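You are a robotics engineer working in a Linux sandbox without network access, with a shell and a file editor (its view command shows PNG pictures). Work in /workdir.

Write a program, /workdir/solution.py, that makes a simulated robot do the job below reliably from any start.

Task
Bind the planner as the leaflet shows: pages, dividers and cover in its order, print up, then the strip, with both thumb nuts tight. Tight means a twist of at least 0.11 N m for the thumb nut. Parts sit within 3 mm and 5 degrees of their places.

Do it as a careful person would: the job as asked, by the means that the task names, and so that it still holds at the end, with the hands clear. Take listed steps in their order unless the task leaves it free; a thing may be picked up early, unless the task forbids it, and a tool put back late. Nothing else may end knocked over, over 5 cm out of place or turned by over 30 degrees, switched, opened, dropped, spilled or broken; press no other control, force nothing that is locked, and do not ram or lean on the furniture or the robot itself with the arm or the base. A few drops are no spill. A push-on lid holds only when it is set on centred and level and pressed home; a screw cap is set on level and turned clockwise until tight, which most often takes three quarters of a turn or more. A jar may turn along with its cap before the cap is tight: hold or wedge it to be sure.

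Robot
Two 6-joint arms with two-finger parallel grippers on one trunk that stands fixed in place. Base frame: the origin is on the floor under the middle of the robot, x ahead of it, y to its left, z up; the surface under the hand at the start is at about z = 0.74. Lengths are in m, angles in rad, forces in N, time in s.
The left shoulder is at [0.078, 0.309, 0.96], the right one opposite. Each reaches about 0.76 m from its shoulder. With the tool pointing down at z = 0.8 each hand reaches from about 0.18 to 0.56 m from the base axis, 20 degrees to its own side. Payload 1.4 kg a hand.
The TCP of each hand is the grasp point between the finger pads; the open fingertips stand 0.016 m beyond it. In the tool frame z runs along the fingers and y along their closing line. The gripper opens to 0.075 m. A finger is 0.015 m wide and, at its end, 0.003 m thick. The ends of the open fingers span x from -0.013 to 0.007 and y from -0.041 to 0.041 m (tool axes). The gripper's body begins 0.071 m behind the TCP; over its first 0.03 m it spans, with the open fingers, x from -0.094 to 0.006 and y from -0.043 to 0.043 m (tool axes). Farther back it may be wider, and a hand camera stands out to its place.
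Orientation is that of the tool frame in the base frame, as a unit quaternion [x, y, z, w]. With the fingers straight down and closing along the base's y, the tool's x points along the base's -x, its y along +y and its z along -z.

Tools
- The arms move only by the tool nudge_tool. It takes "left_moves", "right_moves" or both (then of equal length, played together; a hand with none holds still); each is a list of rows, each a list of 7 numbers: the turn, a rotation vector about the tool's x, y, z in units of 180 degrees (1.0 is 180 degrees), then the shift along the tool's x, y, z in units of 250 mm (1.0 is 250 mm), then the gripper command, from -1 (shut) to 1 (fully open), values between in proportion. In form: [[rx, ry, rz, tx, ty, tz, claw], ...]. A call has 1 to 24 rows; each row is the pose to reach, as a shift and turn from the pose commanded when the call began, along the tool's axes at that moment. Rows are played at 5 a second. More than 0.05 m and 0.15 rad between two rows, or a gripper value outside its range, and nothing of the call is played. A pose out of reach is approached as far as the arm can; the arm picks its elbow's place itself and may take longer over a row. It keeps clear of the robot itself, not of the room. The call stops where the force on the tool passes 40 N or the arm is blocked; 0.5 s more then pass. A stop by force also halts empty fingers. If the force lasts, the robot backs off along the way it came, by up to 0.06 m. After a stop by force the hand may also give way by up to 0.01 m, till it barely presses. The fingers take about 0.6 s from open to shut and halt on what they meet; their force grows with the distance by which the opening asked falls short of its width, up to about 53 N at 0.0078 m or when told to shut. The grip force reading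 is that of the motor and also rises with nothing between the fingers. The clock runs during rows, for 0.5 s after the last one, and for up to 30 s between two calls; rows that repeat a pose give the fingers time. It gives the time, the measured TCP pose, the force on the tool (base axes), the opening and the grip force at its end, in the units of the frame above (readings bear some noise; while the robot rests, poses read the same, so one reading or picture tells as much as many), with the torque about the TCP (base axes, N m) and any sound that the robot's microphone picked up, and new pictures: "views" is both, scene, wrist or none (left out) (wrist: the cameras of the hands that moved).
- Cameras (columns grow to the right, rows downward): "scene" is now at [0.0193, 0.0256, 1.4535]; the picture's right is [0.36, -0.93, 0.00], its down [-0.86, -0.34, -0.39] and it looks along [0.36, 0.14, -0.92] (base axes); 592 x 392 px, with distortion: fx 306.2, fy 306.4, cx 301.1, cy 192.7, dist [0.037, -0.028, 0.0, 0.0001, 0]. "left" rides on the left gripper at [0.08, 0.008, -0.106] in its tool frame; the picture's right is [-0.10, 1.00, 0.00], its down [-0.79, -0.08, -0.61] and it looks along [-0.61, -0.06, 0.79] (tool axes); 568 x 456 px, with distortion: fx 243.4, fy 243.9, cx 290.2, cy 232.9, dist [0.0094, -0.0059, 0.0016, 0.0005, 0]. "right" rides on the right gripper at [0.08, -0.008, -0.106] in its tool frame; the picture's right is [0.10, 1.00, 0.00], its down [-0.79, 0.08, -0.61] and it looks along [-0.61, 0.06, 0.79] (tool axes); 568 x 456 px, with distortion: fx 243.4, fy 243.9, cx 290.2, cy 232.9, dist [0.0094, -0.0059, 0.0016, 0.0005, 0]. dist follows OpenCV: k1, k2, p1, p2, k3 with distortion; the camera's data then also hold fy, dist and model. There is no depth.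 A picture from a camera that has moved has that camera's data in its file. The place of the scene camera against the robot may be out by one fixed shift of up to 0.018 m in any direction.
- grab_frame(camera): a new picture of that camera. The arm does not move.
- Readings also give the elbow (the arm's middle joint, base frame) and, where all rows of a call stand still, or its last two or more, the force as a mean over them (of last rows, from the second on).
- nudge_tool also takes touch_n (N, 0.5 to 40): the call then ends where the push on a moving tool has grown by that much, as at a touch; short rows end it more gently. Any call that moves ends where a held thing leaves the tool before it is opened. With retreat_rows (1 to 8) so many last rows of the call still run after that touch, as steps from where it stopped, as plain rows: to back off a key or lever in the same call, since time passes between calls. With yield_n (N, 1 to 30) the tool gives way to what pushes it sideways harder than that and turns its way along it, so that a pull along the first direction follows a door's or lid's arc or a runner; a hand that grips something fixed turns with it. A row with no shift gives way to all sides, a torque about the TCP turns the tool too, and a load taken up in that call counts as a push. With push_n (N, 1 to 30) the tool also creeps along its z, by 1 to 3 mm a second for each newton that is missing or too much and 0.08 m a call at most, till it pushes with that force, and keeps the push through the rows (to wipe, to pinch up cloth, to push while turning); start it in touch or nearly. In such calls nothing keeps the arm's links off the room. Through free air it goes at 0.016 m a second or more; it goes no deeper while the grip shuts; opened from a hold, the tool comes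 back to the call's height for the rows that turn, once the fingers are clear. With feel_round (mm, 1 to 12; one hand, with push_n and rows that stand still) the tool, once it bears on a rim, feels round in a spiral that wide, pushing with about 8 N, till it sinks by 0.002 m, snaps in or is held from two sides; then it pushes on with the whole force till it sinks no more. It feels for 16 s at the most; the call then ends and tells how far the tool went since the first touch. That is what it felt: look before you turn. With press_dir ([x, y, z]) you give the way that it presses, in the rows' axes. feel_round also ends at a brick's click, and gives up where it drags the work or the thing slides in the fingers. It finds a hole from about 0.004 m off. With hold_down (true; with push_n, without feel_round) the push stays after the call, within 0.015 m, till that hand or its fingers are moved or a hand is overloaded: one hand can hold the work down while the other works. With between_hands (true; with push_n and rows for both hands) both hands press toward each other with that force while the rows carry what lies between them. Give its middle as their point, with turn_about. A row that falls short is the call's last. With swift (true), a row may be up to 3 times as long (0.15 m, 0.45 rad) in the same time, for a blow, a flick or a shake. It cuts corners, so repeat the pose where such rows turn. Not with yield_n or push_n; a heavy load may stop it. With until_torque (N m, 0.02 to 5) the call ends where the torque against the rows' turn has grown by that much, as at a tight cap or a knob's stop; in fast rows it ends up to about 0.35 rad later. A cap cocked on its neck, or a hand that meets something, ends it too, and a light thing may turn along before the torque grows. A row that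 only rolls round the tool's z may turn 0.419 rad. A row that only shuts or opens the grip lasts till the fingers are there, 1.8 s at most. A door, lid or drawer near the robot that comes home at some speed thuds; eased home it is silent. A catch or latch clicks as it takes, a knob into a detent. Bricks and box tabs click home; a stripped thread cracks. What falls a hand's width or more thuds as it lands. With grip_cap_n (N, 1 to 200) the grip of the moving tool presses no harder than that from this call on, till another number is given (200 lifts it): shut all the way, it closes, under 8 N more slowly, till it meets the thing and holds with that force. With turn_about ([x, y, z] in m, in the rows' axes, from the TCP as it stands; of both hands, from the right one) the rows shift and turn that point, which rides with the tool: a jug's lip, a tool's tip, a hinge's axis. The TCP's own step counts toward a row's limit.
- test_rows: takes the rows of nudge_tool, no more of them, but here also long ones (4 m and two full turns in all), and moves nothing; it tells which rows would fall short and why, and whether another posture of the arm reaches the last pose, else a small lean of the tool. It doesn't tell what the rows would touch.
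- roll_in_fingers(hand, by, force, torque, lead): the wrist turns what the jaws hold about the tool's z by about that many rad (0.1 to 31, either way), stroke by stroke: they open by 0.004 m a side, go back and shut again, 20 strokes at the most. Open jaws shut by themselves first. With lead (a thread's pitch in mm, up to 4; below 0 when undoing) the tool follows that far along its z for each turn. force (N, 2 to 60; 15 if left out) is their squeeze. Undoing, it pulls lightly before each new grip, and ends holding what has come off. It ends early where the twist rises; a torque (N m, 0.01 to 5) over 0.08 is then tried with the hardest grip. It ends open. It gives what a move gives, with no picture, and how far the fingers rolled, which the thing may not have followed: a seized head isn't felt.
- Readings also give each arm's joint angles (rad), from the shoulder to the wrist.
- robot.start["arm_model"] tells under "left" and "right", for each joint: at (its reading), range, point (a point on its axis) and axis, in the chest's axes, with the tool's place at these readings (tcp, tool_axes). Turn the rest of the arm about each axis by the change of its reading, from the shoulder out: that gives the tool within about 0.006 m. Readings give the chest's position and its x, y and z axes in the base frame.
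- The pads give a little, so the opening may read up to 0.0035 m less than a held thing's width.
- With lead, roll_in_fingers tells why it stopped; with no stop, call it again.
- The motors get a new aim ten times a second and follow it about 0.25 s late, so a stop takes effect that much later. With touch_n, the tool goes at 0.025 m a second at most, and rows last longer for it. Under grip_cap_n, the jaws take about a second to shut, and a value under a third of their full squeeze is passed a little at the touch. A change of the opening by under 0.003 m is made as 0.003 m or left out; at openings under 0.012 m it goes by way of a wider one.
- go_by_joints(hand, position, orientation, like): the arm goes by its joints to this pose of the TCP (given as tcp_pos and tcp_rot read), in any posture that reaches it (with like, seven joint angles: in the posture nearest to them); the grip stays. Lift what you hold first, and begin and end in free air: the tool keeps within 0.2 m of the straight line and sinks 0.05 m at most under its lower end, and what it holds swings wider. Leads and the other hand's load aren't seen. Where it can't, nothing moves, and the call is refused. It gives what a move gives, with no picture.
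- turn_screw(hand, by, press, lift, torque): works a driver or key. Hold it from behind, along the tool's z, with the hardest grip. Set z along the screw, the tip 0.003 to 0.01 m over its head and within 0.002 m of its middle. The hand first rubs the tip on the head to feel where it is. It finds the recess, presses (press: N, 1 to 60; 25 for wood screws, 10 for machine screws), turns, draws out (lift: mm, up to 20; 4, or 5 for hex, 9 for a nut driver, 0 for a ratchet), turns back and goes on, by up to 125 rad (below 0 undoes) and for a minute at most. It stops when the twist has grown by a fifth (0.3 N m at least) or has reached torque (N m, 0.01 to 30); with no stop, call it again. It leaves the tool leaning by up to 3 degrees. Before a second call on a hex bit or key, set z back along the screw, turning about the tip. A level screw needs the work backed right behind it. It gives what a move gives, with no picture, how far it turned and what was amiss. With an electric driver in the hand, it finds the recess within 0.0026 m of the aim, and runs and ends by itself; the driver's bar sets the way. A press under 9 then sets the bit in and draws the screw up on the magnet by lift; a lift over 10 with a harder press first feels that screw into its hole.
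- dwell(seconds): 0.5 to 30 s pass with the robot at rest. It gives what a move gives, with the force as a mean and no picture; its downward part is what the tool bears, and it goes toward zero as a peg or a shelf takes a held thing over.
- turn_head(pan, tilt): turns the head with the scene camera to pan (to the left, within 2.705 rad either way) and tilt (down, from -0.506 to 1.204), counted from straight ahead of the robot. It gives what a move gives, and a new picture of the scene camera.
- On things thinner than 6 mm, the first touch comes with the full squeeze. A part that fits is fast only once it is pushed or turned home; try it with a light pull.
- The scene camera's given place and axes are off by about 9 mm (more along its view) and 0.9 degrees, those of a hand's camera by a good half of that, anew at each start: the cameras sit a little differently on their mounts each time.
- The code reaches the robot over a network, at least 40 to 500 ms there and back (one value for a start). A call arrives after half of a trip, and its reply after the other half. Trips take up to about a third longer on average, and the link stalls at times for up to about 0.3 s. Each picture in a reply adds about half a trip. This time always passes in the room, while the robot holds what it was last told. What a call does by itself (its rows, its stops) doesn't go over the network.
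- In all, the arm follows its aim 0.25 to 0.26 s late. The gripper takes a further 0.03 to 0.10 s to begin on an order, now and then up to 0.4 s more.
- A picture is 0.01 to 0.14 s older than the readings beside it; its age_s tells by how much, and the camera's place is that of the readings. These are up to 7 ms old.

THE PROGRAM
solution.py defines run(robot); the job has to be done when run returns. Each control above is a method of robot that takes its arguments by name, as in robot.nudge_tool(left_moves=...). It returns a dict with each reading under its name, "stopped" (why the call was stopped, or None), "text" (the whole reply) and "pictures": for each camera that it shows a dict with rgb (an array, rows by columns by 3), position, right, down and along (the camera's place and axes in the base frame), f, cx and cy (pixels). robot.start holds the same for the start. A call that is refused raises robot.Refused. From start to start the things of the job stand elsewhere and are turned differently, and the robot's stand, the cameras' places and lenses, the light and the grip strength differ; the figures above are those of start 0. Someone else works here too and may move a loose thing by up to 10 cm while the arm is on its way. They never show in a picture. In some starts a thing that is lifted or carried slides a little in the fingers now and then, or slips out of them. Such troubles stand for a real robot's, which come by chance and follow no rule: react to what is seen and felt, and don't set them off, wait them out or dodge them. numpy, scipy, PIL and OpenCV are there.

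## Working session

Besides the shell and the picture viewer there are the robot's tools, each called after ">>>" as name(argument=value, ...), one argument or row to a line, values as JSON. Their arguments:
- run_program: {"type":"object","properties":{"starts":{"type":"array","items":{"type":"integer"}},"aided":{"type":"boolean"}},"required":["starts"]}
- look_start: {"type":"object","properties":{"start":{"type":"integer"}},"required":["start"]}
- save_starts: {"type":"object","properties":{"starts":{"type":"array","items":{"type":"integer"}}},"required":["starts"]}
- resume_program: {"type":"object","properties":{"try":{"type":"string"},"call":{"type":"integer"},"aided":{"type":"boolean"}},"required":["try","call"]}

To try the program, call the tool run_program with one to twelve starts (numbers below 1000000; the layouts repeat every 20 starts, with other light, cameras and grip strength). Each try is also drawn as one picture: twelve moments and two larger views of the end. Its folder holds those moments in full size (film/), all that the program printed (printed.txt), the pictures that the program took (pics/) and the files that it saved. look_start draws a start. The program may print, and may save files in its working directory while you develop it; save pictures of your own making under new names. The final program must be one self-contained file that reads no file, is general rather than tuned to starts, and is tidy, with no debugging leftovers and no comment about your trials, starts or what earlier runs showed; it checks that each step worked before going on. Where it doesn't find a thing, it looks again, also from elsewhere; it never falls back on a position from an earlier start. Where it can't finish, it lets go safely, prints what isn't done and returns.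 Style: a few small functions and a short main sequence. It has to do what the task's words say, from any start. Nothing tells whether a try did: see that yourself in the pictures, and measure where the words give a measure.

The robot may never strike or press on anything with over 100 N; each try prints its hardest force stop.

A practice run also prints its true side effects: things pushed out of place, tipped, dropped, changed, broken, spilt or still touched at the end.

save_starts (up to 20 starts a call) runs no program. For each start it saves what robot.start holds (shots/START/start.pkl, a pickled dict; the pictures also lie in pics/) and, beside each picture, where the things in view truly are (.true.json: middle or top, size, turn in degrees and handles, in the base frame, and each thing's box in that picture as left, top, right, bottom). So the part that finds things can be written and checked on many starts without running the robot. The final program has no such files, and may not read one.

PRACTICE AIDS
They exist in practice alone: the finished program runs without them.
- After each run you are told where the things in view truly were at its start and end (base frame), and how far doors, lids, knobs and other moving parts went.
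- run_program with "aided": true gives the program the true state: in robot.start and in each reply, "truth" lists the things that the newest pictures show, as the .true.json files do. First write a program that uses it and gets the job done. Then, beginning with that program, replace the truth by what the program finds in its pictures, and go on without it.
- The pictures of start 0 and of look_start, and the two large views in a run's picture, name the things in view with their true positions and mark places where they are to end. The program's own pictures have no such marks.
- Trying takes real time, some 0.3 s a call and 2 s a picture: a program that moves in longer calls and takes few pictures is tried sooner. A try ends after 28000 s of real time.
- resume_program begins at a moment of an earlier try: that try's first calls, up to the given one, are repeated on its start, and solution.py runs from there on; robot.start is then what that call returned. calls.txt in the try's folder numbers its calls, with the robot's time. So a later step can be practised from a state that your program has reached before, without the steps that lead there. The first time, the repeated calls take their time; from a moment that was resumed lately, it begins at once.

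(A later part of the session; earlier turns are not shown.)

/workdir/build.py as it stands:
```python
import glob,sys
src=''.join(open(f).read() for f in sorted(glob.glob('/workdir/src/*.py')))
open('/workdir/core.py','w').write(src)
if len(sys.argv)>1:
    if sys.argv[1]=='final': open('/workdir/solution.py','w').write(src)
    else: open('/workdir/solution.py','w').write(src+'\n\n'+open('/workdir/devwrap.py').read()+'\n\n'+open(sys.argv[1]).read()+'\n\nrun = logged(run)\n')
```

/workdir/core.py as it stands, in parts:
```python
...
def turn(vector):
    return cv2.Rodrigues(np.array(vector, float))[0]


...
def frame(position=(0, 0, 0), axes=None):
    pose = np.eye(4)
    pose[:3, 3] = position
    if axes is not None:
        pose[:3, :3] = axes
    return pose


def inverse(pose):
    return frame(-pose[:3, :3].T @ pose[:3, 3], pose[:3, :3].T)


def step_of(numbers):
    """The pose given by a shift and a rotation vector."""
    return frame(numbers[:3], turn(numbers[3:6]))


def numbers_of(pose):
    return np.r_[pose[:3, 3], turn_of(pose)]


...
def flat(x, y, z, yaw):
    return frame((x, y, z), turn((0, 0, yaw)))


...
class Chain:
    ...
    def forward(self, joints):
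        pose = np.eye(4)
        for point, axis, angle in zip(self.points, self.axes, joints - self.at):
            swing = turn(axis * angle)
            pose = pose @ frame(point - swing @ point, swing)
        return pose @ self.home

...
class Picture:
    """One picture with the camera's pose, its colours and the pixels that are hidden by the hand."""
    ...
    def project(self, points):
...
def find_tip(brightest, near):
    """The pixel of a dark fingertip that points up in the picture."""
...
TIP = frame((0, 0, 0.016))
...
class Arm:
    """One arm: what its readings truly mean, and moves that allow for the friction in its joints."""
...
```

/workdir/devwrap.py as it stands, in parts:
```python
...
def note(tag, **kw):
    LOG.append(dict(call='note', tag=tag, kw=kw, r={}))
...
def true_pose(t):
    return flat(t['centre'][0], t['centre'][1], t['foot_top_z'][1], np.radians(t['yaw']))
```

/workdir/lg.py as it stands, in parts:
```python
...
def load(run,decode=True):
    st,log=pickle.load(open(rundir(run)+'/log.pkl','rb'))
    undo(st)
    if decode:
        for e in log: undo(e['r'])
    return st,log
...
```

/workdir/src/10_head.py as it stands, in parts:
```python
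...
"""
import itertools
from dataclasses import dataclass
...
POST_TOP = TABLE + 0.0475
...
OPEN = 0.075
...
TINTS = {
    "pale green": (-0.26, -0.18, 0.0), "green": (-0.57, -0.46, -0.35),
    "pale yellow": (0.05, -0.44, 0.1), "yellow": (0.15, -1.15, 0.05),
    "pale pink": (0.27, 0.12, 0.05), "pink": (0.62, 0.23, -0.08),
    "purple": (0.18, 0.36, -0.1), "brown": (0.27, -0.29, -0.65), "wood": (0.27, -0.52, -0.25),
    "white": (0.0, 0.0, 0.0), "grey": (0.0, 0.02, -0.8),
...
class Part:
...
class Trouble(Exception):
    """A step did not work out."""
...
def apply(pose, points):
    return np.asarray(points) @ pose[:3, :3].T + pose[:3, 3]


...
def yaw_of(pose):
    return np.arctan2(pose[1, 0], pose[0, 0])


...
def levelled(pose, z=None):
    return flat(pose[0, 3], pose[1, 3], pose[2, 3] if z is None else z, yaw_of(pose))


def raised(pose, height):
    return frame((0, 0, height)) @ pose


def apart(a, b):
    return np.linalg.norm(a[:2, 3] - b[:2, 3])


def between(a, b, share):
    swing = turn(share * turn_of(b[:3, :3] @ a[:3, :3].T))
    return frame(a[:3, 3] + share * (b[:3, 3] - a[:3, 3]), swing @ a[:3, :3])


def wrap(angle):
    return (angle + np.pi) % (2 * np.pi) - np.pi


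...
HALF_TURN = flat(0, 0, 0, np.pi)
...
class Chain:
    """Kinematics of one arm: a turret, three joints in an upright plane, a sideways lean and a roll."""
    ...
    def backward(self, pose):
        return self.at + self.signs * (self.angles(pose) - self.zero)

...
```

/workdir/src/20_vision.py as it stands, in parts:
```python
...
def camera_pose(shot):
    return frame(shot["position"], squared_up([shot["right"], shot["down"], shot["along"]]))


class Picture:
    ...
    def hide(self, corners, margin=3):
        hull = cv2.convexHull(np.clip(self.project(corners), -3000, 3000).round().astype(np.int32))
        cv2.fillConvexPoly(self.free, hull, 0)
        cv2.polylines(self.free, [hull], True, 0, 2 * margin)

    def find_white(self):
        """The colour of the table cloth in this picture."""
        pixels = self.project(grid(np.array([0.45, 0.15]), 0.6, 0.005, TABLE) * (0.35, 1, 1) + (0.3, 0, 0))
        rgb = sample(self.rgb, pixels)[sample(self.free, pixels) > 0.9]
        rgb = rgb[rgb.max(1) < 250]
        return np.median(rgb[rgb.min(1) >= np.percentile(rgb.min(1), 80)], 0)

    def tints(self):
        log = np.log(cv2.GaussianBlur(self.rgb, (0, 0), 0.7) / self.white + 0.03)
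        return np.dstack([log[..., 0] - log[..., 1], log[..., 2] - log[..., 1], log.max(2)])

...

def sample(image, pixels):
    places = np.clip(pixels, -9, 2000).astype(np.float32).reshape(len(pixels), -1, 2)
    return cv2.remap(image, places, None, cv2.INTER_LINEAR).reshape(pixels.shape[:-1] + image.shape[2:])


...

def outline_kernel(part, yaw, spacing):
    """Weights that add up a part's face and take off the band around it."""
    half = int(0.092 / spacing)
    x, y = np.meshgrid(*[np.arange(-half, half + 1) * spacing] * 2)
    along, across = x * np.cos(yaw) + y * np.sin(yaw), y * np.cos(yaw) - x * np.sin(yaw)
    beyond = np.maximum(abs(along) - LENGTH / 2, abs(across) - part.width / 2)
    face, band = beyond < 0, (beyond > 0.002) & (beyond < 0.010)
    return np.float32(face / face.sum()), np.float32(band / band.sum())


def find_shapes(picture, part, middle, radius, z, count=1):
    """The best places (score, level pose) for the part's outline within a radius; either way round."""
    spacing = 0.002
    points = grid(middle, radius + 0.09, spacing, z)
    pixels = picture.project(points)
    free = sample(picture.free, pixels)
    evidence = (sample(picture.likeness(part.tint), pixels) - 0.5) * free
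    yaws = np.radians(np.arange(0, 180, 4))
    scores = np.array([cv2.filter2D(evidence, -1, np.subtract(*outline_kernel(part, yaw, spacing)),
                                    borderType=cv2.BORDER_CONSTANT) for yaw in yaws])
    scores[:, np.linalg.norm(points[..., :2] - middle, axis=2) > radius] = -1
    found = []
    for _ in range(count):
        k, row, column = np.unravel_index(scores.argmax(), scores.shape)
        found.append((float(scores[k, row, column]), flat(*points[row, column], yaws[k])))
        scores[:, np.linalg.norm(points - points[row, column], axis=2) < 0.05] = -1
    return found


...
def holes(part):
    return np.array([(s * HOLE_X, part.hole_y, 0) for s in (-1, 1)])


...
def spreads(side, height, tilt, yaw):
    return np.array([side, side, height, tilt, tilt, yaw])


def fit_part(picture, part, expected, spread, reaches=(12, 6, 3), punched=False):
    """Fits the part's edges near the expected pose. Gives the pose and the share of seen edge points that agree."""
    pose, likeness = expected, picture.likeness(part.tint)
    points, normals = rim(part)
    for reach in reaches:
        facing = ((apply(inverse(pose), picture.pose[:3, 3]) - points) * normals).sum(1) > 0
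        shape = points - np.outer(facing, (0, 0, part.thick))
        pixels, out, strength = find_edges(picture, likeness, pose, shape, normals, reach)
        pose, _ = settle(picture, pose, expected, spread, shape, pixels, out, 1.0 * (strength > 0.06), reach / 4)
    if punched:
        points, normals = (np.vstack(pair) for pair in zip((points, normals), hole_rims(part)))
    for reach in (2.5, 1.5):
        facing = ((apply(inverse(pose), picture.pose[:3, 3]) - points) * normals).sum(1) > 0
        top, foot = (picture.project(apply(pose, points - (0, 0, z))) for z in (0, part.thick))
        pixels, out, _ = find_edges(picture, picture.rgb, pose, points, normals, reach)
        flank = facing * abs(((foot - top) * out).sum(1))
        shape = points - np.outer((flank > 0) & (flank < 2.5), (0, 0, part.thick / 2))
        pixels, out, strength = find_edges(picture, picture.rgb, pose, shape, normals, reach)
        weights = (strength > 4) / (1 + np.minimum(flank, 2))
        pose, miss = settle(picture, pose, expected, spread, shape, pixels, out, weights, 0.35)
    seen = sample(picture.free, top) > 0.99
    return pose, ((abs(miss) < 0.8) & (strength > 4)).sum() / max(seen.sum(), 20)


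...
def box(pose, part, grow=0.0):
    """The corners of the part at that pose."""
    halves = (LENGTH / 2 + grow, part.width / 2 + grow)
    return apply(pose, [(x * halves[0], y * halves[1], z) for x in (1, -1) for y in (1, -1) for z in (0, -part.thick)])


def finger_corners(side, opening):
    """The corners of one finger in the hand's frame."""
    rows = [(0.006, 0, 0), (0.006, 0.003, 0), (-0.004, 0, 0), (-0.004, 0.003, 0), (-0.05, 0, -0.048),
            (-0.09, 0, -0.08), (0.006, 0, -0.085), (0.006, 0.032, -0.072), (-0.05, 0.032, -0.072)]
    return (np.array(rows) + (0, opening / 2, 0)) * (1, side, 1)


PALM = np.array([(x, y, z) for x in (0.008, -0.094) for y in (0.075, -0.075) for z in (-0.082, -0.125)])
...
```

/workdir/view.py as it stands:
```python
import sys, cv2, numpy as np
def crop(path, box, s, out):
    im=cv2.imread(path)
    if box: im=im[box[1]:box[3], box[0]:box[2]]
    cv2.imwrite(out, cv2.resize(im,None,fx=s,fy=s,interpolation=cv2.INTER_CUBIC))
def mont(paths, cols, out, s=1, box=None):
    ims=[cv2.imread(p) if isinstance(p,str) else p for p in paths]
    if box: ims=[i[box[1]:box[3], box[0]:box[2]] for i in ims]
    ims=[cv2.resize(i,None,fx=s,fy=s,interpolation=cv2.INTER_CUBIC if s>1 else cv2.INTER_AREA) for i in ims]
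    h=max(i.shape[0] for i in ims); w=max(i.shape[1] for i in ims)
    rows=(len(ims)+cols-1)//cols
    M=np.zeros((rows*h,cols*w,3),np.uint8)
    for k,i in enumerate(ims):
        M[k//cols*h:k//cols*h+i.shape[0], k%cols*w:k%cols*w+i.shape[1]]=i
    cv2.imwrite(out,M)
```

View /workdir/v/c_010_start2_left.png

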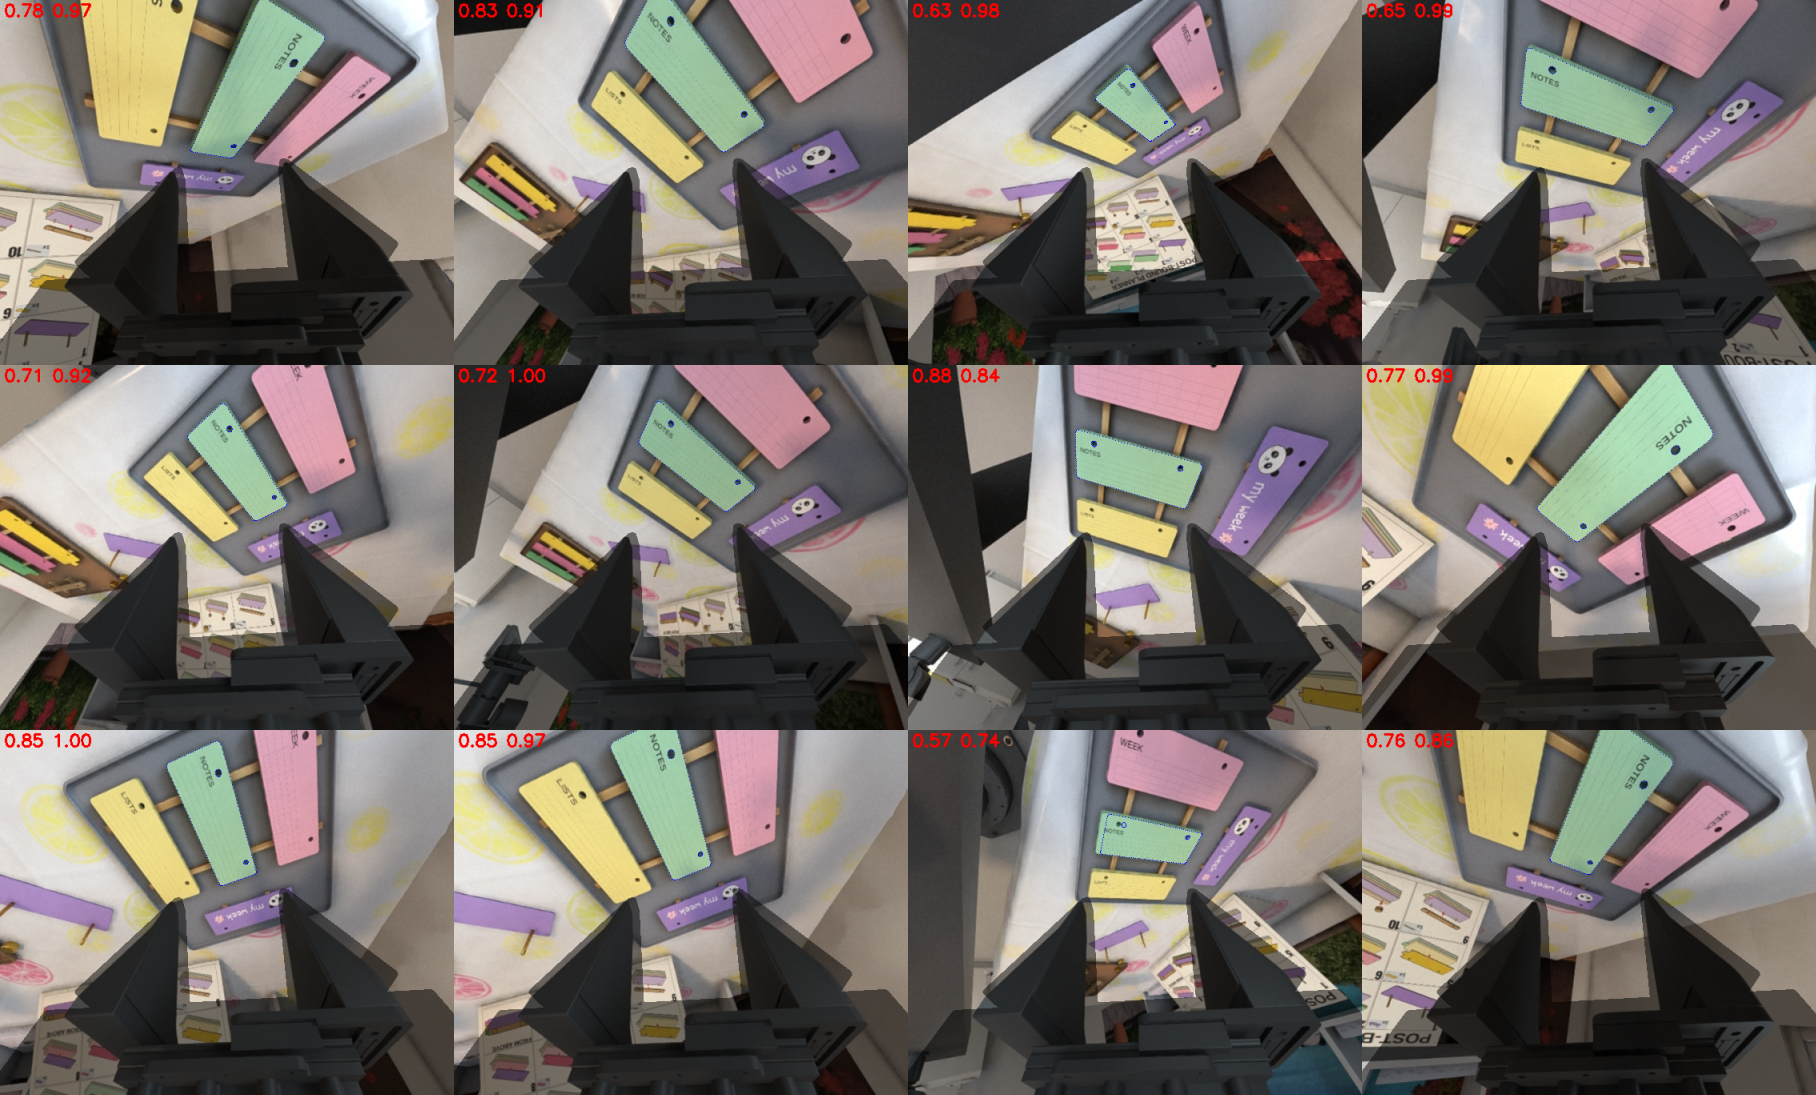

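```bash
cd /workdir && cat > t7.py <<'EOF'
from core import *; from lg import *
np.set_printoptions(precision=1, suppress=True, linewidth=180)
class R: pass
out=pickle.load(open('cal.pkl','rb'))
for (run,side),(D,br) in out.items():
    st,log=load(run,False); rb=R(); rb.start=st; a=Arm(rb,side)
    D=[d for d in D if d[3]>.88]; P0=D[0][4]
    pic=Picture(st['pictures'][side],a.eye); pts=np.array([(.006,y,0) for y in (-.039,.039)])
    near=pic.project(pts); f=np.array([find_tip(br,n) for n in near])
    def res(x):
        pic.pose=frame(x[:3])@a.eye@frame(axes=turn((0,0,x[3])))
        return (pic.project(pts)-f).ravel()
    print(run,side,len(D),'tips',least_squares(res,np.zeros(4),x_scale=1e-3).x*1000)
    def model(x,d,mode):
        q=d[0]+np.r_[0,x[:5]]
        if 'b' in mode: q=q-x[15:21]*d[1]
        if 'f' in mode: q=q+x[21:27]*(d[0]-D[0][0])
        return frame((0,0,x[11]))@a.chain.forward(q)@a.mount@step_of(x[5:11])@d[2]
    pri=np.r_[[.04]*5,[.006]*3,[.03]*3,.008,1,1,1,[.004]*6,[.02]*6]
    for mode in ('','b','f','bf'):
        def errs(x): return np.array([numbers_of(inverse(P0@flat(x[12],x[13],0,x[14]))@model(x,d,mode)) for d in D])
        sg=np.array([.001]*3+[.012,.006,.004])
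        x=least_squares(lambda x:np.r_[(errs(x)/sg).ravel(),x/pri],np.zeros(27),x_scale=.01,loss='soft_l1').x
        print('  %2s'%mode,'rms',errs(x).std(0)*1000,'dq',x[:5]*1000,'mount',x[5:11]*1000,'z',x[11:15]*1000,x[15:21]*1000 if 'b' in mode else '',x[21:]*1000 if 'f' in mode else '')
EOF
python3 t7.py
```

```text
010_start1 left 21 tips [-1.8 -0.7 -3.3  1.8]
     rms [0.8 0.9 0.6 3.2 5.9 2.6] dq [-7.9 18.3 -1.8 23.4  9.7] mount [-1.   3.  -2.8 -6.8  7.1  2.4] z [ 1.7 -4.2  4.6  5.7]  
   b rms [0.7 0.4 0.6 3.4 4.4 1.6] dq [-2.5  8.   5.5 24.9 12.6] mount [-1.5  2.9 -3.7 -9.1  8.8  3.8] z [ 0.1 -3.8  5.2  9.5] [3.2 1.5 0.6 1.3 1.7 0.7] 
   f rms [0.7 0.8 0.6 2.8 5.1 2.3] dq [-11.7  -2.6  28.5  24.6  11.7] mount [-1.1  1.9 -1.9 -9.1  5.8  0.7] z [-3.  -3.2  4.5  6.1]  [ -7.    2.6  -2.6 -15.2  -3.1   1. ]
  bf rms [0.6 0.3 0.5 2.9 4.1 1.4] dq [-9.2 -3.7 27.6 25.1 12.2] mount [-1.3  1.6 -2.1 -9.7  6.9  1.9] z [-2.7 -3.5  5.3  8.6] [2.9 1.8 0.5 0.7 1.7 0.7] [ -1.2   5.6  -0.3 -12.3  -3.8   0. ]
010_start1 right 22 tips [-6.4 -2.   2.4  5.8]
     rms [0.7 0.9 0.6 4.7 3.6 3.5] dq [-10.1  26.4  40.   30.1  32. ] mount [-1.5  3.4  3.1 -1.5 -9.8 18.2] z [  0.  -21.5  -1.6  -8.9]  
   b rms [0.4 0.4 0.3 3.8 2.7 1.1] dq [-3.8 13.  47.2 29.6 31.1] mount [-1.2  4.2  2.8 -1.8 -8.6 17.7] z [ -1.8 -19.4  -0.6  -6.8] [ 3.3  1.4 -0.2  0.8  1.4  1.5] 
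   f rms [0.6 0.8 0.6 4.4 2.7 2.6] dq [-4.5  8.2 52.5 29.1 29.1] mount [-1.5  2.9  3.8 -1.9 -8.6 18.1] z [ -1.6 -19.4  -0.3  -6. ]  [-16.3  -1.    1.5  -5.3  -5.3  -2.2]
  bf rms [0.4 0.4 0.2 3.6 2.3 1.1] dq [-5.1  7.  53.5 29.3 29.5] mount [-1.3  3.3  3.9 -1.5 -8.4 17.6] z [ -2.2 -19.   -0.5  -5.9] [3.2 1.7 0.  0.5 1.3 1. ] [ 0.1  1.1  0.  -6.4 -2.  -0.9]
010_start2 left 17 tips [-4.5  0.9  8.8 -3.6]
     rms [1.  0.8 0.7 4.4 5.8 2.4] dq [-14.5  22.9  25.1  36.2  31. ] mount [ -0.2  -0.9   7.   -1.4   7.8 -11.3] z [ -1.6 -11.6   7.3   0.2]  
   b rms [0.8 0.5 0.5 4.2 5.6 1.7] dq [-11.   16.9  30.7  36.7  34.5] mount [ -0.3  -0.8   6.   -5.1   8.6 -11.9] z [ -3.3 -11.4   7.4   4.4] [2.8 2.  0.6 1.5 0.1 0.9] 
   f rms [0.7 0.5 0.6 4.5 3.5 2. ] dq [-17.8   3.9  49.7  42.   30.8] mount [  0.   -1.4   7.5  -0.5   5.5 -14.6] z [ -5.7 -10.    7.2   1.5]  [ -6.8  -6.8  -9.5 -20.2   7.9  -2.3]
  bf rms [0.6 0.3 0.4 3.8 3.8 1.6] dq [-15.4   2.5  51.2  39.9  32.3] mount [ -0.   -2.4   8.   -2.8   6.2 -14.5] z [-4.9 -9.8  7.3  3.5] [1.8 2.2 0.7 0.6 0.7 0.8] [ -3.3  -2.8  -4.8 -18.1   3.5  -1.9]
010_start2 right 19 tips [ -3.8   0.3   6.3 -12.3]
     rms [0.8 0.7 0.5 5.1 3.8 3.1] dq [-10.3  19.2  59.9 -20.1  15.5] mount [  1.8  -0.4   4.6  -3.2 -12.2  -5.6] z [ -2.9 -25.    5.4   1.4]  
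   b rms [0.6 0.4 0.3 5.4 3.1 1.5] dq [ -8.6  11.8  65.6 -21.1  14.4] mount [  1.9   0.    4.4  -3.5 -11.3  -6.1] z [ -4.6 -23.9   6.1   3.1] [2.7 1.4 0.1 1.1 0.7 1.4] 
   f rms [0.6 0.6 0.4 4.7 3.5 2. ] dq [-12.2   5.7  70.8 -17.7  12.5] mount [  1.7  -0.2   4.5  -1.2 -12.   -6.9] z [ -6.5 -24.    6.9   4.8]  [-6.7  2.4  0.8 -7.4  6.2 -2.7]
  bf rms [0.5 0.5 0.3 4.8 3.  1.3] dq [-11.    6.2  70.2 -17.7  13.1] mount [  1.9  -0.2   4.8  -1.4 -12.   -7.2] z [ -5.9 -23.3   6.1   2.5] [2.5 1.5 0.3 0.8 0.9 0.9] [ 2.7  4.   2.3 -3.7  7.3 -1.2]
010_start5 left 21 tips [-10.6  -5.    9.7  -1.5]
     rms [0.6 0.8 0.9 5.6 5.5 4. ] dq [  2.1  -6.4 -58.2   2.  -11.4] mount [ -1.7   4.5  11.2   4.9 -11.4   6.8] z [ 0.5 15.4  3.6 -6.9]  
   b rms [0.6 0.4 0.8 5.1 5.  3.1] dq [  4.3 -10.2 -56.1   2.3 -10.4] mount [ -2.    5.   10.2   4.4 -10.    8.1] z [-0.7 15.2  4.  -4.6] [3.1 0.4 0.3 0.1 2.  0.2] 
   f rms [0.6 0.6 0.8 5.4 5.8 3.4] dq [ -1.8 -15.3 -44.3   1.9  -9.5] mount [ -1.9   5.1  11.1   5.4 -11.5   6.1] z [-3.2 16.   3.1 -7.6]  [-10.4   4.1  -0.2  -6.2  -2.4   1.6]
  bf rms [0.5 0.4 0.8 4.8 5.3 3. ] dq [  1.  -15.6 -46.5   1.1  -9.5] mount [ -2.1   5.   10.7   4.9 -10.1   7.6] z [-2.7 15.8  3.5 -5.8] [ 2.6  0.8  0.4 -0.1  2.   0.8] [-6.8  5.1  2.1 -3.5 -2.9  1. ]
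010_start5 right 22 tips [ -4.5  -1.1   9.  -16.4]
     rms [0.6 0.9 0.7 4.8 3.2 3.5] dq [ -8.3  22.  -35.8   9.1 -72.7] mount [ -2.5  -0.9   6.6   3.6  -3.5 -24.8] z [ 2.3 -2.4 -3.6 -9.4]  
   b rms [0.4 0.3 0.5 4.7 3.1 1.6] dq [ -5.3  12.8 -29.8   8.6 -71.2] mount [ -2.3   0.1   6.2   2.9  -3.1 -25.1] z [  0.1  -0.9  -2.7 -10.5] [3.6 0.6 0.2 0.3 1.5 0.7] 
   f rms [0.5 0.8 0.5 4.9 3.2 2.6] dq [-11.   11.5 -24.4   8.  -71.6] mount [ -2.5   0.5   5.5   3.2  -3.6 -25. ] z [-2.6 -1.9 -2.6 -9.8]  [-19.2   3.9   0.3  -2.8  -1.5  -0.9]
  bf rms [0.4 0.3 0.4 4.4 3.1 1.6] dq [-10.8   9.5 -23.1   8.6 -70.7] mount [ -2.4   0.5   6.1   3.6  -3.5 -25.3] z [ -2.5  -1.1  -2.7 -10.4] [3.2 1.1 0.5 0.1 1.5 1. ] [-3.5  5.   0.6 -4.3  1.7  0.6]
```

```bash
cd /workdir && cat > t8.py <<'EOF'
from core import *; from lg import *
np.set_printoptions(precision=1, suppress=True, linewidth=180)
class R: pass
out=pickle.load(open('cal.pkl','rb'))
PLAY=np.array([3,1.5,.3,.8,1.4,1.])*1e-3
for (run,side),(D,br) in out.items():
    st,log=load(run,False); rb=R(); rb.start=st; a=Arm(rb,side)
    D=[d for d in D if d[3]>.88]; P0=D[0][4]
    pic=Picture(st['pictures'][side],a.eye); pts=np.array([(.006,y,0) for y in (-.039,.039)])
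    near=pic.project(pts); f=np.array([find_tip(br,n) for n in near])
    def model(x,d): return frame((0,0,x[11]))@a.chain.forward(d[0]+np.r_[0,x[:5]]-PLAY*d[1])@TIP@a.eye@step_of(x[5:11])@d[2]
    def tips(x):
        pic.pose=a.eye@step_of(x[5:11]); return (pic.project(pts+[(x[15],x[18]-x[16],x[17]),(x[15],x[18]+x[16],x[17])])-f).ravel()
    for n,g in ((len(D),.01),(len(D),1e-5),(6,1e-5)):
        pri=np.r_[[.04]*5,[.006]*3,[.01]*3,.003,1,1,1,g,g,g,g]
        def errs(x,D): return np.array([numbers_of(inverse(P0@flat(x[12],x[13],0,x[14]))@model(x,d)) for d in D])
        sg=np.array([.0006]*3+[.006,.005,.002])
        x=least_squares(lambda x:np.r_[(errs(x,D[:n])/sg).ravel(),x/pri,tips(x)/.4],np.zeros(19),x_scale=.01).x
        print(run[4:],side,n,'rms',np.sqrt((errs(x,D)**2).mean(0))*1000,'dq',x[:5]*1000,'eye',x[5:11]*1000,'z',x[11:12]*1000,'tip',x[15:]*1000,tips(x))
EOF
python3 t8.py
```

```text
start1 left 21 rms [0.6 0.4 0.6 4.2 4.9 1.6] dq [-2.1  9.3  3.1 25.3 11.7] eye [-1.   3.2 -3.8 -8.3  6.7  3.3] z [0.5] tip [-0.5  0.6 -0.4  0.5] [ 0.  0. -0. -0.]
start1 left 21 rms [0.7 0.4 0.6 4.6 4.8 1.6] dq [-2.5 10.5  1.4 24.9  6.3] eye [-1.8  2.7 -3.  -7.4  9.1  0.6] z [1.5] tip [ 0.  0. -0.  0.] [ 0.5 -0.3 -0.8  0.1]
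start1 left 6 rms [0.9 0.5 0.7 4.4 7.1 2.9] dq [ -8.6  24.4 -14.9  22.5   4.9] eye [-0.4  3.4 -2.1 -0.9 -1.2  1.1] z [3.3] tip [ 0.  0. -0.  0.] [ 0.3 -0.1 -0.3  0.1]
start1 right 22 rms [0.4 0.4 0.3 3.8 2.9 1.2] dq [-5.3 15.8 45.9 30.  46.3] eye [-3.2  4.4  2.8 -1.2  1.   5.9] z [-1.9] tip [-0.6  0.8 -0.6 -0.2] [ 0. -0. -0.  0.]
start1 right 22 rms [0.5 0.4 0.3 3.6 3.  1.3] dq [-7.1 17.9 44.  29.7 42.6] eye [-2.5  3.7  4.   0.3 -1.5  7.6] z [-0.5] tip [ 0.  0. -0. -0.] [ 0.9  0.2 -0.7 -0.2]
start1 right 6 rms [0.5 0.7 0.3 3.7 3.5 1.6] dq [-9.2 21.7 39.3 28.7 40.6] eye [-2.5  3.8  5.   2.4 -1.1  5.2] z [0.4] tip [ 0.  0. -0.  0.] [ 0.3  0.  -0.4  0. ]
start2 left 17 rms [0.8 0.5 0.6 4.7 5.8 1.8] dq [-11.9  17.6  30.5  37.5  45. ] eye [ 1.4 -0.9  6.2 -5.3  0.8 -3.3] z [-3.1] tip [-1.   0.9 -1.   0. ] [ 0. -0. -0.  0.]
start2 left 17 rms [1.  0.3 0.6 4.6 5.7 1.9] dq [-12.6  13.9  33.1  36.9  42.8] eye [ 1.1 -2.2  7.9 -3.7  2.1 -4.3] z [-2.1] tip [ 0.  0. -0.  0.] [ 0.9 -0.3 -0.9 -0. ]
start2 left 6 rms [1.2 0.7 0.6 5.5 6.8 3. ] dq [-12.2  13.7  30.6  33.5  34.7] eye [ 1.6 -1.7  9.1  1.1 -1.4 -4. ] z [-0.9] tip [-0.  0. -0. -0.] [ 0.3 -0.1 -0.3 -0. ]
start2 right 19 rms [0.6 0.4 0.3 5.3 3.7 1.7] dq [ -7.7  13.4  63.2 -20.5  22.4] eye [  0.9   0.2   4.5  -2.7  -6.3 -11.9] z [-4.] tip [-0.9  0.7 -0.8  0.1] [-0.   0.1  0.  -0.1]
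start2 right 19 rms [0.8 0.4 0.3 4.9 3.7 1.8] dq [ -8.4  10.6  65.4 -20.7  21.8] eye [  1.1  -0.9   5.9  -1.6  -7.4 -11.5] z [-3.] tip [ 0.  0. -0. -0.] [ 0.7  0.1 -0.6 -0.3]
start2 right 6 rms [1.1 0.6 0.5 3.9 3.8 2.3] dq [ -8.2  11.5  62.4 -16.4  13.7] eye [  0.9  -0.7   7.    1.   -6.7 -10.1] z [-1.9] tip [-0.  0. -0. -0.] [ 0.2  0.2  0.  -0.3]
start5 left 21 rms [0.7 0.5 0.8 6.1 5.3 3.2] dq [ 10.8 -15.  -56.4   3.8 -22.4] eye [-3.4  4.8 10.5  4.  -3.6 -2. ] z [0.7] tip [-0.6  1.2 -0.7  0.1] [ 0.  0. -0. -0.]
start5 left 21 rms [0.8 0.5 0.9 6.5 5.3 3.2] dq [  8.1 -13.7 -57.6   3.5 -24.4] eye [-3.6  4.  12.4  6.7 -2.8 -3.5] z [2.] tip [ 0.  0. -0.  0.] [ 1.2 -0.3 -1.3  0.1]
start5 left 6 rms [1.  0.7 1.1 7.  5.6 4.4] dq [ -0.6  -1.3 -67.8  -0.8 -19. ] eye [-3.4  4.6 13.7 13.4 -4.4 -3. ] z [2.6] tip [ 0.  0. -0.  0.] [ 0.6 -0.  -0.6  0.1]
start5 right 22 rms [0.5 0.5 0.5 4.4 3.4 1.6] dq [ -2.9  11.2 -30.4   8.4 -84.8] eye [ -1.1  -0.3   6.7   3.8  -8.6 -16.7] z [1.1] tip [-0.7  0.9 -0.7 -0.8] [-0.  0.  0. -0.]
start5 right 22 rms [0.5 0.5 0.6 3.9 3.8 1.7] dq [ -5.2  13.  -31.7   7.6 -94. ] eye [  0.2  -1.1   8.2   5.6 -12.7 -13.1] z [2.4] tip [ 0.  0. -0. -0.] [ 1.1  0.4 -0.5 -0.5]
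start5 right 6 rms [0.6 0.7 0.5 3.9 4.3 1.9] dq [ -6.2  11.  -30.4   6.8 -94.7] eye [ -0.1  -1.    9.1   7.2 -10.1 -15.5] z [2.4] tip [ 0.  0. -0. -0.] [ 0.5  0.2 -0.3 -0.1]
```

```bash
cd /workdir
python3 - <<'EOF'
s=open('src/20_vision.py').read()
a=s.index('    def tints(self):'); b=s.index('def sample(')
s=s[:a]+'''    @functools.cached_property
    def tints(self):
        log = np.log(cv2.GaussianBlur(self.rgb, (0, 0), 0.7) / np.float32(self.white) + 0.03)
        return np.dstack([log[..., 0] - log[..., 1], log[..., 2] - log[..., 1], log.max(2)])

    @functools.cached_property
    def odds(self):
        weights = np.float32((25, 25, 5))
        seen, known = self.tints.reshape(-1, 3) * weights, np.float32(list(TINTS.values())) * weights
        squares = (known ** 2).sum(1)[:, None] - 2 * known @ seen.T + np.einsum("ij,ij->i", seen, seen)
        odds = np.exp(-np.sqrt(np.clip(squares, 0, 900)))
        return dict(zip(TINTS, (odds / (odds.sum(0) + 1e-5)).reshape(-1, *self.free.shape)))

    def likeness(self, tint):
        """For each pixel, from 0 to 1, how much it looks like that tint rather than any other."""
        if tint != "wood":
            return self.odds[tint]
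        brownish, light = self.odds["wood"] + self.odds["brown"], self.tints[..., 2]
        around = cv2.blur(brownish * light, (61, 61)) / (cv2.blur(brownish, (61, 61)) + 1e-3)
        return brownish * np.clip(0.55 + 2.5 * (light - around), 0.3, 1)


'''+s[b:]
s=s.replace('def outline_kernel(part, yaw, spacing):','@functools.cache\ndef outline_kernel(part, yaw, spacing):')
s=s.replace('return np.float32(face / face.sum()), np.float32(band / band.sum())','return np.float32(face / face.sum() - band / band.sum())')
s=s.replace('''cv2.filter2D(evidence, -1, np.subtract(*outline_kernel(part, yaw, spacing)),
                                    borderType=cv2.BORDER_CONSTANT) for yaw in yaws])''','''cv2.filter2D(evidence, -1, outline_kernel(part, yaw, spacing), borderType=cv2.BORDER_CONSTANT)
                       for yaw in yaws])''')
s=s.replace('reaches=(12, 6, 3)','reaches=(20, 12, 6, 3)')
open('src/20_vision.py','w').write(s)
s=open('src/10_head.py').read()
s=s.replace('import itertools','import functools\nimport itertools')
open('src/10_head.py','w').write(s)
EOF
cat > src/30_arm.py <<'EOF'


# ---------------------------------------------------------------- arms

TIP = frame((0, 0, 0.016))
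TIP_MARKS = np.array([(0.0053, y, -0.0007) for y in (-0.0398, 0.0398)])
BANDS = np.array([0.006, 0.021, 0.016, 0.012, 0.012, 0.012])
PLAY = np.array([0.003, 0.0015, 0.0003, 0.0008, 0.0014, 0.001])


def pointing(yaw, pitch=0.0, roll=0.0):
    """A hand that points down, its camera behind it as seen along the yaw, leaning forward by the pitch."""
    return frame(axes=turn((0, 0, yaw)) @ turn((roll, 0, 0)) @ turn((0, np.pi - pitch, 0)))


class Arm:
    """One arm: what its readings truly mean, and moves that allow for the friction and play in its joints."""

    def __init__(self, robot, side):
        start = robot.start
        self.robot, self.side = robot, side
        self.chain = Chain(start["arm_model"][side], np.array(start["chest position"]))
        self.offsets, self.sag, self.heading, self.slack, self.joints = np.zeros((5, 6))
        self.base, self.white, self.claw = np.eye(4), None, OPEN
        self.read(start)
        self.aim = self.chain.forward(self.joints)
        self.eye = inverse(self.aim @ TIP) @ camera_pose(start["pictures"][side])

    def read(self, reply):
        axes = Rotation.from_quat(reply[self.side + "_tcp_rot"]).as_matrix()
        self.note_joints(self.chain.backward(frame(reply[self.side + "_tcp_pos"], axes)))
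        self.reply, self.opening = reply, reply[self.side + "_opening"]

    def note_joints(self, joints):
        self.slack = np.clip(self.slack + joints - self.joints, -PLAY, PLAY)
        self.joints = joints

    def hand_at(self, joints):
        return self.base @ self.chain.forward(joints + self.offsets) @ TIP

    def joints_for(self, hand):
        return self.chain.backward(inverse(self.base) @ hand @ inverse(TIP)) - self.offsets

    @property
    def hand(self):
        return self.hand_at(self.joints - self.slack)

    def room(self, hand):
        return self.chain.room(self.joints_for(hand))

    def bearing(self, point):
        x, y = point[:2] - self.chain.points[0, :2]
        return np.arctan2(y, x)

    def rest(self):
        """Makes the present pose the aim, after a call that has left the aim unknown."""
        tool = self.chain.forward(self.joints)
        like = self.reply[self.side + "_joint angles"]
        try:
            self.read(self.robot.go_by_joints(hand=self.side, position=tool[:3, 3].tolist(), like=like,
                                              orientation=Rotation.from_matrix(tool[:3, :3]).as_quat().tolist()))
        except self.robot.Refused:
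            pass
        self.aim, self.heading = tool, np.zeros(6)

    def play(self, aims, passing=None, **options):
        """Sends the aims to the arm, with rows in between where they lie far apart. Tells whether all were reached."""
        rows = []
        for a, b in zip([self.aim] + aims, aims):
            step = numbers_of(inverse(a) @ b)
            count = int(max(np.linalg.norm(step[:3]) / 0.048, np.linalg.norm(step[3:]) / 0.145)) + 1
            rows += [between(a, b, (k + 1) / count) for k in range(count)]
        for first in range(0, len(rows), 24):
            steps = [numbers_of(inverse(self.aim) @ row) for row in rows[first:first + 24]]
            moves = [[*map(float, s[3:] / np.pi), *map(float, s[:3] / 0.25), 2 * self.claw / OPEN - 1] for s in steps]
            reply = self.robot.nudge_tool(**{self.side + "_moves": moves}, **options)
            if passing is not None and first + 24 >= len(rows):
                for joints in passing:
                    self.note_joints(joints)
            self.read(reply)
            self.aim = rows[first + len(steps) - 1]
            if reply["stopped"] or "out of reach" in reply["text"]:
                self.rest()
                return False
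        return True

    def follow(self, path, hold=4, learn=0.7, **options):
        """Moves through the joint angles, each joint's aim ahead of it by what its friction holds back."""
        aims, motors, slack = [], [self.joints], self.slack
        for joints in path:
            slack = np.where(abs(joints + slack - motors[-1]) > 3e-4, np.sign(joints + slack - motors[-1]) * PLAY, slack)
            motors.append(joints + slack)
            change = motors[-1] - motors[-2]
            self.heading = np.where(abs(change) > 3e-4, np.sign(change), self.heading)
            if not aims:
                aims.append(self.chain.forward(motors[0] + self.sag + 0.8 * BANDS * self.heading))
            aims.append(self.chain.forward(motors[-1] + self.sag + BANDS * self.heading))
        done = self.play(aims + aims[-1:] * hold, passing=motors[:-2] if len(motors) > 5 else None, **options)
        if done and hold > 2:
            self.sag = np.clip(self.sag + learn * np.clip(motors[-1] - self.joints, -0.01, 0.01), -0.025, 0.025)
        return done

    def line(self, start, target, step):
        """Joint angles along a straight line, closer together toward its end."""
        change = numbers_of(inverse(start) @ target)
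        span = max(np.linalg.norm(change[:3]) / step, np.linalg.norm(change[3:]) / 0.11, 1e-6)
        left = [k for k in [*np.arange(int(span) + 1, 0, -1) - 0.2, 0.4, 0.2, 0.08] if k < span - 0.05]
        return [self.joints_for(between(start, target, 1 - k / span)) for k in left + [0]]

    def move(self, *targets, step=0.03, **options):
        """Moves the hand along straight lines through the targets."""
        legs = zip((self.hand,) + targets, targets)
        return self.follow([joints for start, target in legs for joints in self.line(start, target, step)], **options)

    def grip(self, opening, **options):
        self.claw = opening
        self.play([self.aim] * 3, **options)

    def look(self):
        """A new picture of the hand's camera, with the hand itself masked."""
        shot = self.robot.grab_frame(camera=self.side)["pictures"][self.side]
        picture = Picture(shot, self.hand @ self.eye, self.white)
        for corners in (finger_corners(1, self.opening), finger_corners(-1, self.opening), PALM):
            picture.hide(apply(self.hand, corners))
        return picture

    def view(self, point, height, yaw, pitch=0.0, roll=0.0):
        """The hand's pose from which its camera, at that height over the point, sees it clear of the fingers."""
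        axes = pointing(yaw, pitch, roll)[:3, :3]
        ray = axes @ (-0.25, 0, 1)
        return frame(point + ray * height / ray[2] - axes @ self.eye[:3, 3], axes)


def fit_arm(arm, views, tips, lens, height, nominal):
    """Fits the joints' offsets and the camera's place so that all views agree on one level part at that height."""
    def use(x):
        arm.offsets, arm.eye, arm.base = np.r_[0, x[:5]], nominal @ step_of(x[5:11]), frame((0, 0, x[11]))

    def misses(x):
        use(x)
        lens.pose, spot = arm.eye, inverse(flat(x[12], x[13], height, x[14]))
        errors = [numbers_of(spot @ arm.hand_at(joints) @ arm.eye @ seen) for joints, seen in views]
        errors = np.ravel(errors / spreads(0.0007, 0.0007, 0.006, 0.0025))
        errors = np.r_[errors, [] if tips is None else (lens.project(TIP_MARKS) - tips).ravel() / 0.4]
        return np.r_[np.arcsinh(errors / 2) * 2, x[:12] / np.repeat([0.04, 0.006, 0.01, 0.003], [5, 3, 3, 1])]

    last = arm.hand_at(views[-1][0]) @ arm.eye @ views[-1][1]
    use(least_squares(misses, np.r_[np.zeros(12), last[:2, 3], yaw_of(last)], x_scale=0.01).x)
    drift = np.mean([(arm.hand_at(joints) - arm.chain.forward(joints) @ TIP)[:2, 3] for joints, _ in views], 0)
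    arm.base[:2, 3] = -drift


VIEWS = [(0.21, 0, 0.15, 0), (0.24, 0.6, 0.0, 0.15), (0.17, 1.1, 0.35, -0.2), (0.19, 0.4, 0.5, 0.25),
         (0.17, 0, -0.1, -0.25), (0.25, -0.3, 0.45, -0.1), (0.18, -1.1, 0.1, 0.25), (0.21, -0.7, 0.4, -0.25),
         (0.16, -0.2, 0.25, 0.1), (0.19, 0.3, 0.1, -0.1)]


def calibrate(arm, part):
    """Looks at one resting part from many sides to learn where the hand and its camera truly are."""
    views, brightest, nominal, height = [], 0, arm.eye, part.pose[2, 3]
    for above, yaw, pitch, roll in VIEWS:
        middle = part.pose[:3, 3]
        hand = arm.view(middle, above, arm.bearing(middle) + yaw, pitch, roll)
        hand[2, 3] = max(hand[2, 3], POST_TOP + 0.02)
        if arm.room(hand) < 0.08 or not arm.move(hand):
            continue
        picture = arm.look()
        if arm.white is None:
            arm.white = picture.white = picture.find_white()
        brightest = np.maximum(brightest, picture.rgb.max(2))
        _, rough = find_shapes(picture, part, middle[:2], 0.12, height)[0]
        rough = rough if abs(wrap(yaw_of(rough) - yaw_of(part.pose))) < np.pi / 2 else rough @ HALF_TURN
        pose, share = fit_part(picture, part, rough, spreads(0.01, 0.01, 0.06, 0.1))
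        note('cal', share=share, pose=pose)
        if share > 0.8:
            views.append((arm.joints - arm.slack, inverse(picture.pose) @ pose))
            fit_arm(arm, views, None, picture, height, nominal)
            part.pose = levelled(arm.hand @ arm.eye @ views[-1][1], height)
    if len(views) < 4:
        raise Trouble(f"the {arm.side} hand's camera could not be calibrated")
    picture.pose = arm.eye
    tips = np.array([find_tip(brightest, near) for near in picture.project(TIP_MARKS)])
    fit_arm(arm, views, tips, picture, height, nominal)
    return views
EOF
cat > e2.py <<'EOF'
def grasp_of(part, flip, pitch, s):
    depth = (part.thick - 0.001 if part.thick > 0.004 else part.thick + 0.004) - 0.006 * np.sin(pitch)
    return flat(0, 0, 0, flip) @ frame((-s, 0, -depth)) @ pointing(0, pitch)

def mm(T):
    return np.round(numbers_of(T) * 1000, 1)

def sight(arm, part, radius=0.0, punched=True):
    pic = arm.look()
    P = part.pose
    if radius:
        _, F = find_shapes(pic, part, P[:2, 3], radius, P[2, 3])[0]
        P = F if abs(wrap(yaw_of(F) - yaw_of(P))) < np.pi / 2 else F @ HALF_TURN
    G, q = fit_part(pic, part, P, spreads(.01, .003, .01, .05), punched=punched, reaches=(12, 6, 3))
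    print('  sight', part.name, '%.2f' % q, mm(inverse(part.pose) @ G))
    part.pose = levelled(G)
    return G

def both(arm, part, held, top):
    pic = arm.look()
    G, q = fit_part(pic, part, arm.hand @ held, spreads(.004, .004, .08, .04), punched=True, reaches=(10, 6, 3))
    pic.hide(box(G, part), 2)
    S, q2 = fit_part(pic, top, top.pose, spreads(.004, .002, .004, .02), reaches=(8, 4))
    return inverse(arm.hand) @ G, q, S, q2

def hole_errors(G, S, part):
    return (apply(inverse(S), apply(G, holes(part))) - (holes(part) * (1, 0, 0) + (0, .018, 0))) * 1000

def run(robot):
    arm = Arm(robot, 'left'); arm.rest()
    right = Arm(robot, 'right'); right.rest(); right.move(frame((.25, -.42, .95)) @ pointing(-.3))
    part = Part('green page block', 'pale green', .008, pose=true_pose(robot.truth['green page block']))
    back = Part('back', 'purple', .0025, pose=levelled(true_pose(robot.truth['planner back cover']), .7425))
    P0 = part.pose
    arm.move(raised(arm.view(part.pose[:3, 3], .21, arm.bearing(part.pose[:3, 3]), .15), .05))
    views = calibrate(arm, part)
    print('cal', len(views), arm.offsets * 1000, arm.base[:3, 3] * 1000)
    flip = 0 if abs(wrap(yaw_of(back.pose) - arm.bearing(back.pose[:3, 3]))) < np.pi / 2 else np.pi
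    print('flip', flip)
    g = grasp_of(part, 0, .26, .015)
    if flip: back.pose = back.pose @ HALF_TURN; back.hole_y = -back.hole_y; print('bad flip')
    hover = lambda gap: raised(back.pose, .045 + part.thick + gap)
    note('stack'); arm.move(raised(hover(0.05) @ g, 0), hover(.003) @ g)
    sight(arm, back, .03, False); arm.move(raised(hover(.003) @ g, .01), hover(.003) @ g); sight(arm, back, 0, False)
    note('pick'); arm.move(raised(arm.hand, .03), raised(part.pose @ g, .07), raised(part.pose @ g, .05))
    sight(arm, part, .03); print('vs truth', mm(inverse(P0) @ part.pose))
    arm.move(raised(part.pose @ g, .015)); sight(arm, part)
    arm.move(part.pose @ g, step=.01); G = sight(arm, part); print('grasp err', mm(inverse(G @ g) @ arm.hand))
    arm.grip(0, grip_cap_n=10); print('opening', arm.opening, arm.reply['left_finger_force'])
    arm.move(raised(arm.hand, .06))
    held, q, _, _ = both(arm, part, inverse(g), back); print('held', q, mm(g @ held))
    arm.move(hover(.02) @ inverse(held))
    rng = np.random.default_rng(1)
    for trial, off in enumerate([(0, 0), (1, 0), (-1, 0), (0, 1), (0, -1), (2, 0), (-2, 0), (0, 2), (0, -2), (3, 0), (0, 3), (0, 0)]):
        shift = frame((off[0] / 1000, off[1] / 1000, 0))
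        note(f'hover {off}')
        for k in range(6):
            arm.move(hover(.003) @ shift @ inverse(held), step=.01)
            held, q, S, q2 = both(arm, part, held, back)
            d = mm(inverse(back.pose) @ S)
            back.pose = levelled(S)
            e = hole_errors(arm.hand @ held, back.pose, part)
            print(off, k, 'q %.2f %.2f' % (q, q2), 'stack moved', d[[0, 1, 2, 5]], 'err', np.round(e.ravel(), 1))
            if abs(e[:, :2] - off).max() < .6: break
        note(f'down {off}')
        z0 = arm.hand[2, 3]
        arm.move(hover(-.007) @ shift @ inverse(held), step=.004, learn=0)
        h2, q, S, q2 = both(arm, part, held, back)
        e = hole_errors(arm.hand @ h2, levelled(S), part)
        print('  DOWN', off, 'dz %.1f' % ((arm.hand[2, 3] - z0) * 1000), 'slip', mm(inverse(held) @ h2), 'stack', mm(inverse(back.pose) @ S)[[0, 1, 2, 5]], 'err', np.round(e.ravel(), 1), 'F', arm.reply['left_mean force'], 'OK' if e[:, 2].max() < 49.5 else 'FAIL')
        held = h2; back.pose = levelled(S)
        if trial == 11: break
        arm.move(raised(arm.hand, .02), step=.006)
    note('lower'); arm.move(raised(back.pose, part.thick + .003) @ inverse(held), step=.006, learn=0)
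    arm.look(); arm.grip(.07); arm.look()
    arm.move(raised(arm.hand, .05)); arm.look()
EOF
python3 build.py e2.py; python3 - <<'EOF'
import json
for s in range(20):
    tr={t['name']:t for t in json.load(open(f'/workdir/shots/{s}/pics/000_scene.true.json'))['things']}
    b=tr['planner back cover']; print(s,b['centre'][:2],b['yaw'])
EOF
```

```text
0 [0.412, 0.116] 141.0
1 [0.516, 0.165] 130.0
2 [0.441, 0.102] -125.0
3 [0.481, 0.076] 77.0
4 [0.454, 0.277] -169.0
5 [0.554, 0.08] -15.0
6 [0.517, 0.154] 145.0
7 [0.523, 0.269] 169.0
8 [0.447, 0.192] 45.0
9 [0.492, 0.12] -14.0
10 [0.392, 0.31] 80.0
11 [0.331, 0.141] -26.0
12 [0.32, 0.299] -58.0
13 [0.38, 0.305] -54.0
14 [0.452, 0.223] -16.0
15 [0.504, 0.111] -111.0
16 [0.455, 0.226] -148.0
17 [0.383, 0.189] 137.0
18 [0.428, 0.13] 163.0
19 [0.35, 0.182] -162.0
```

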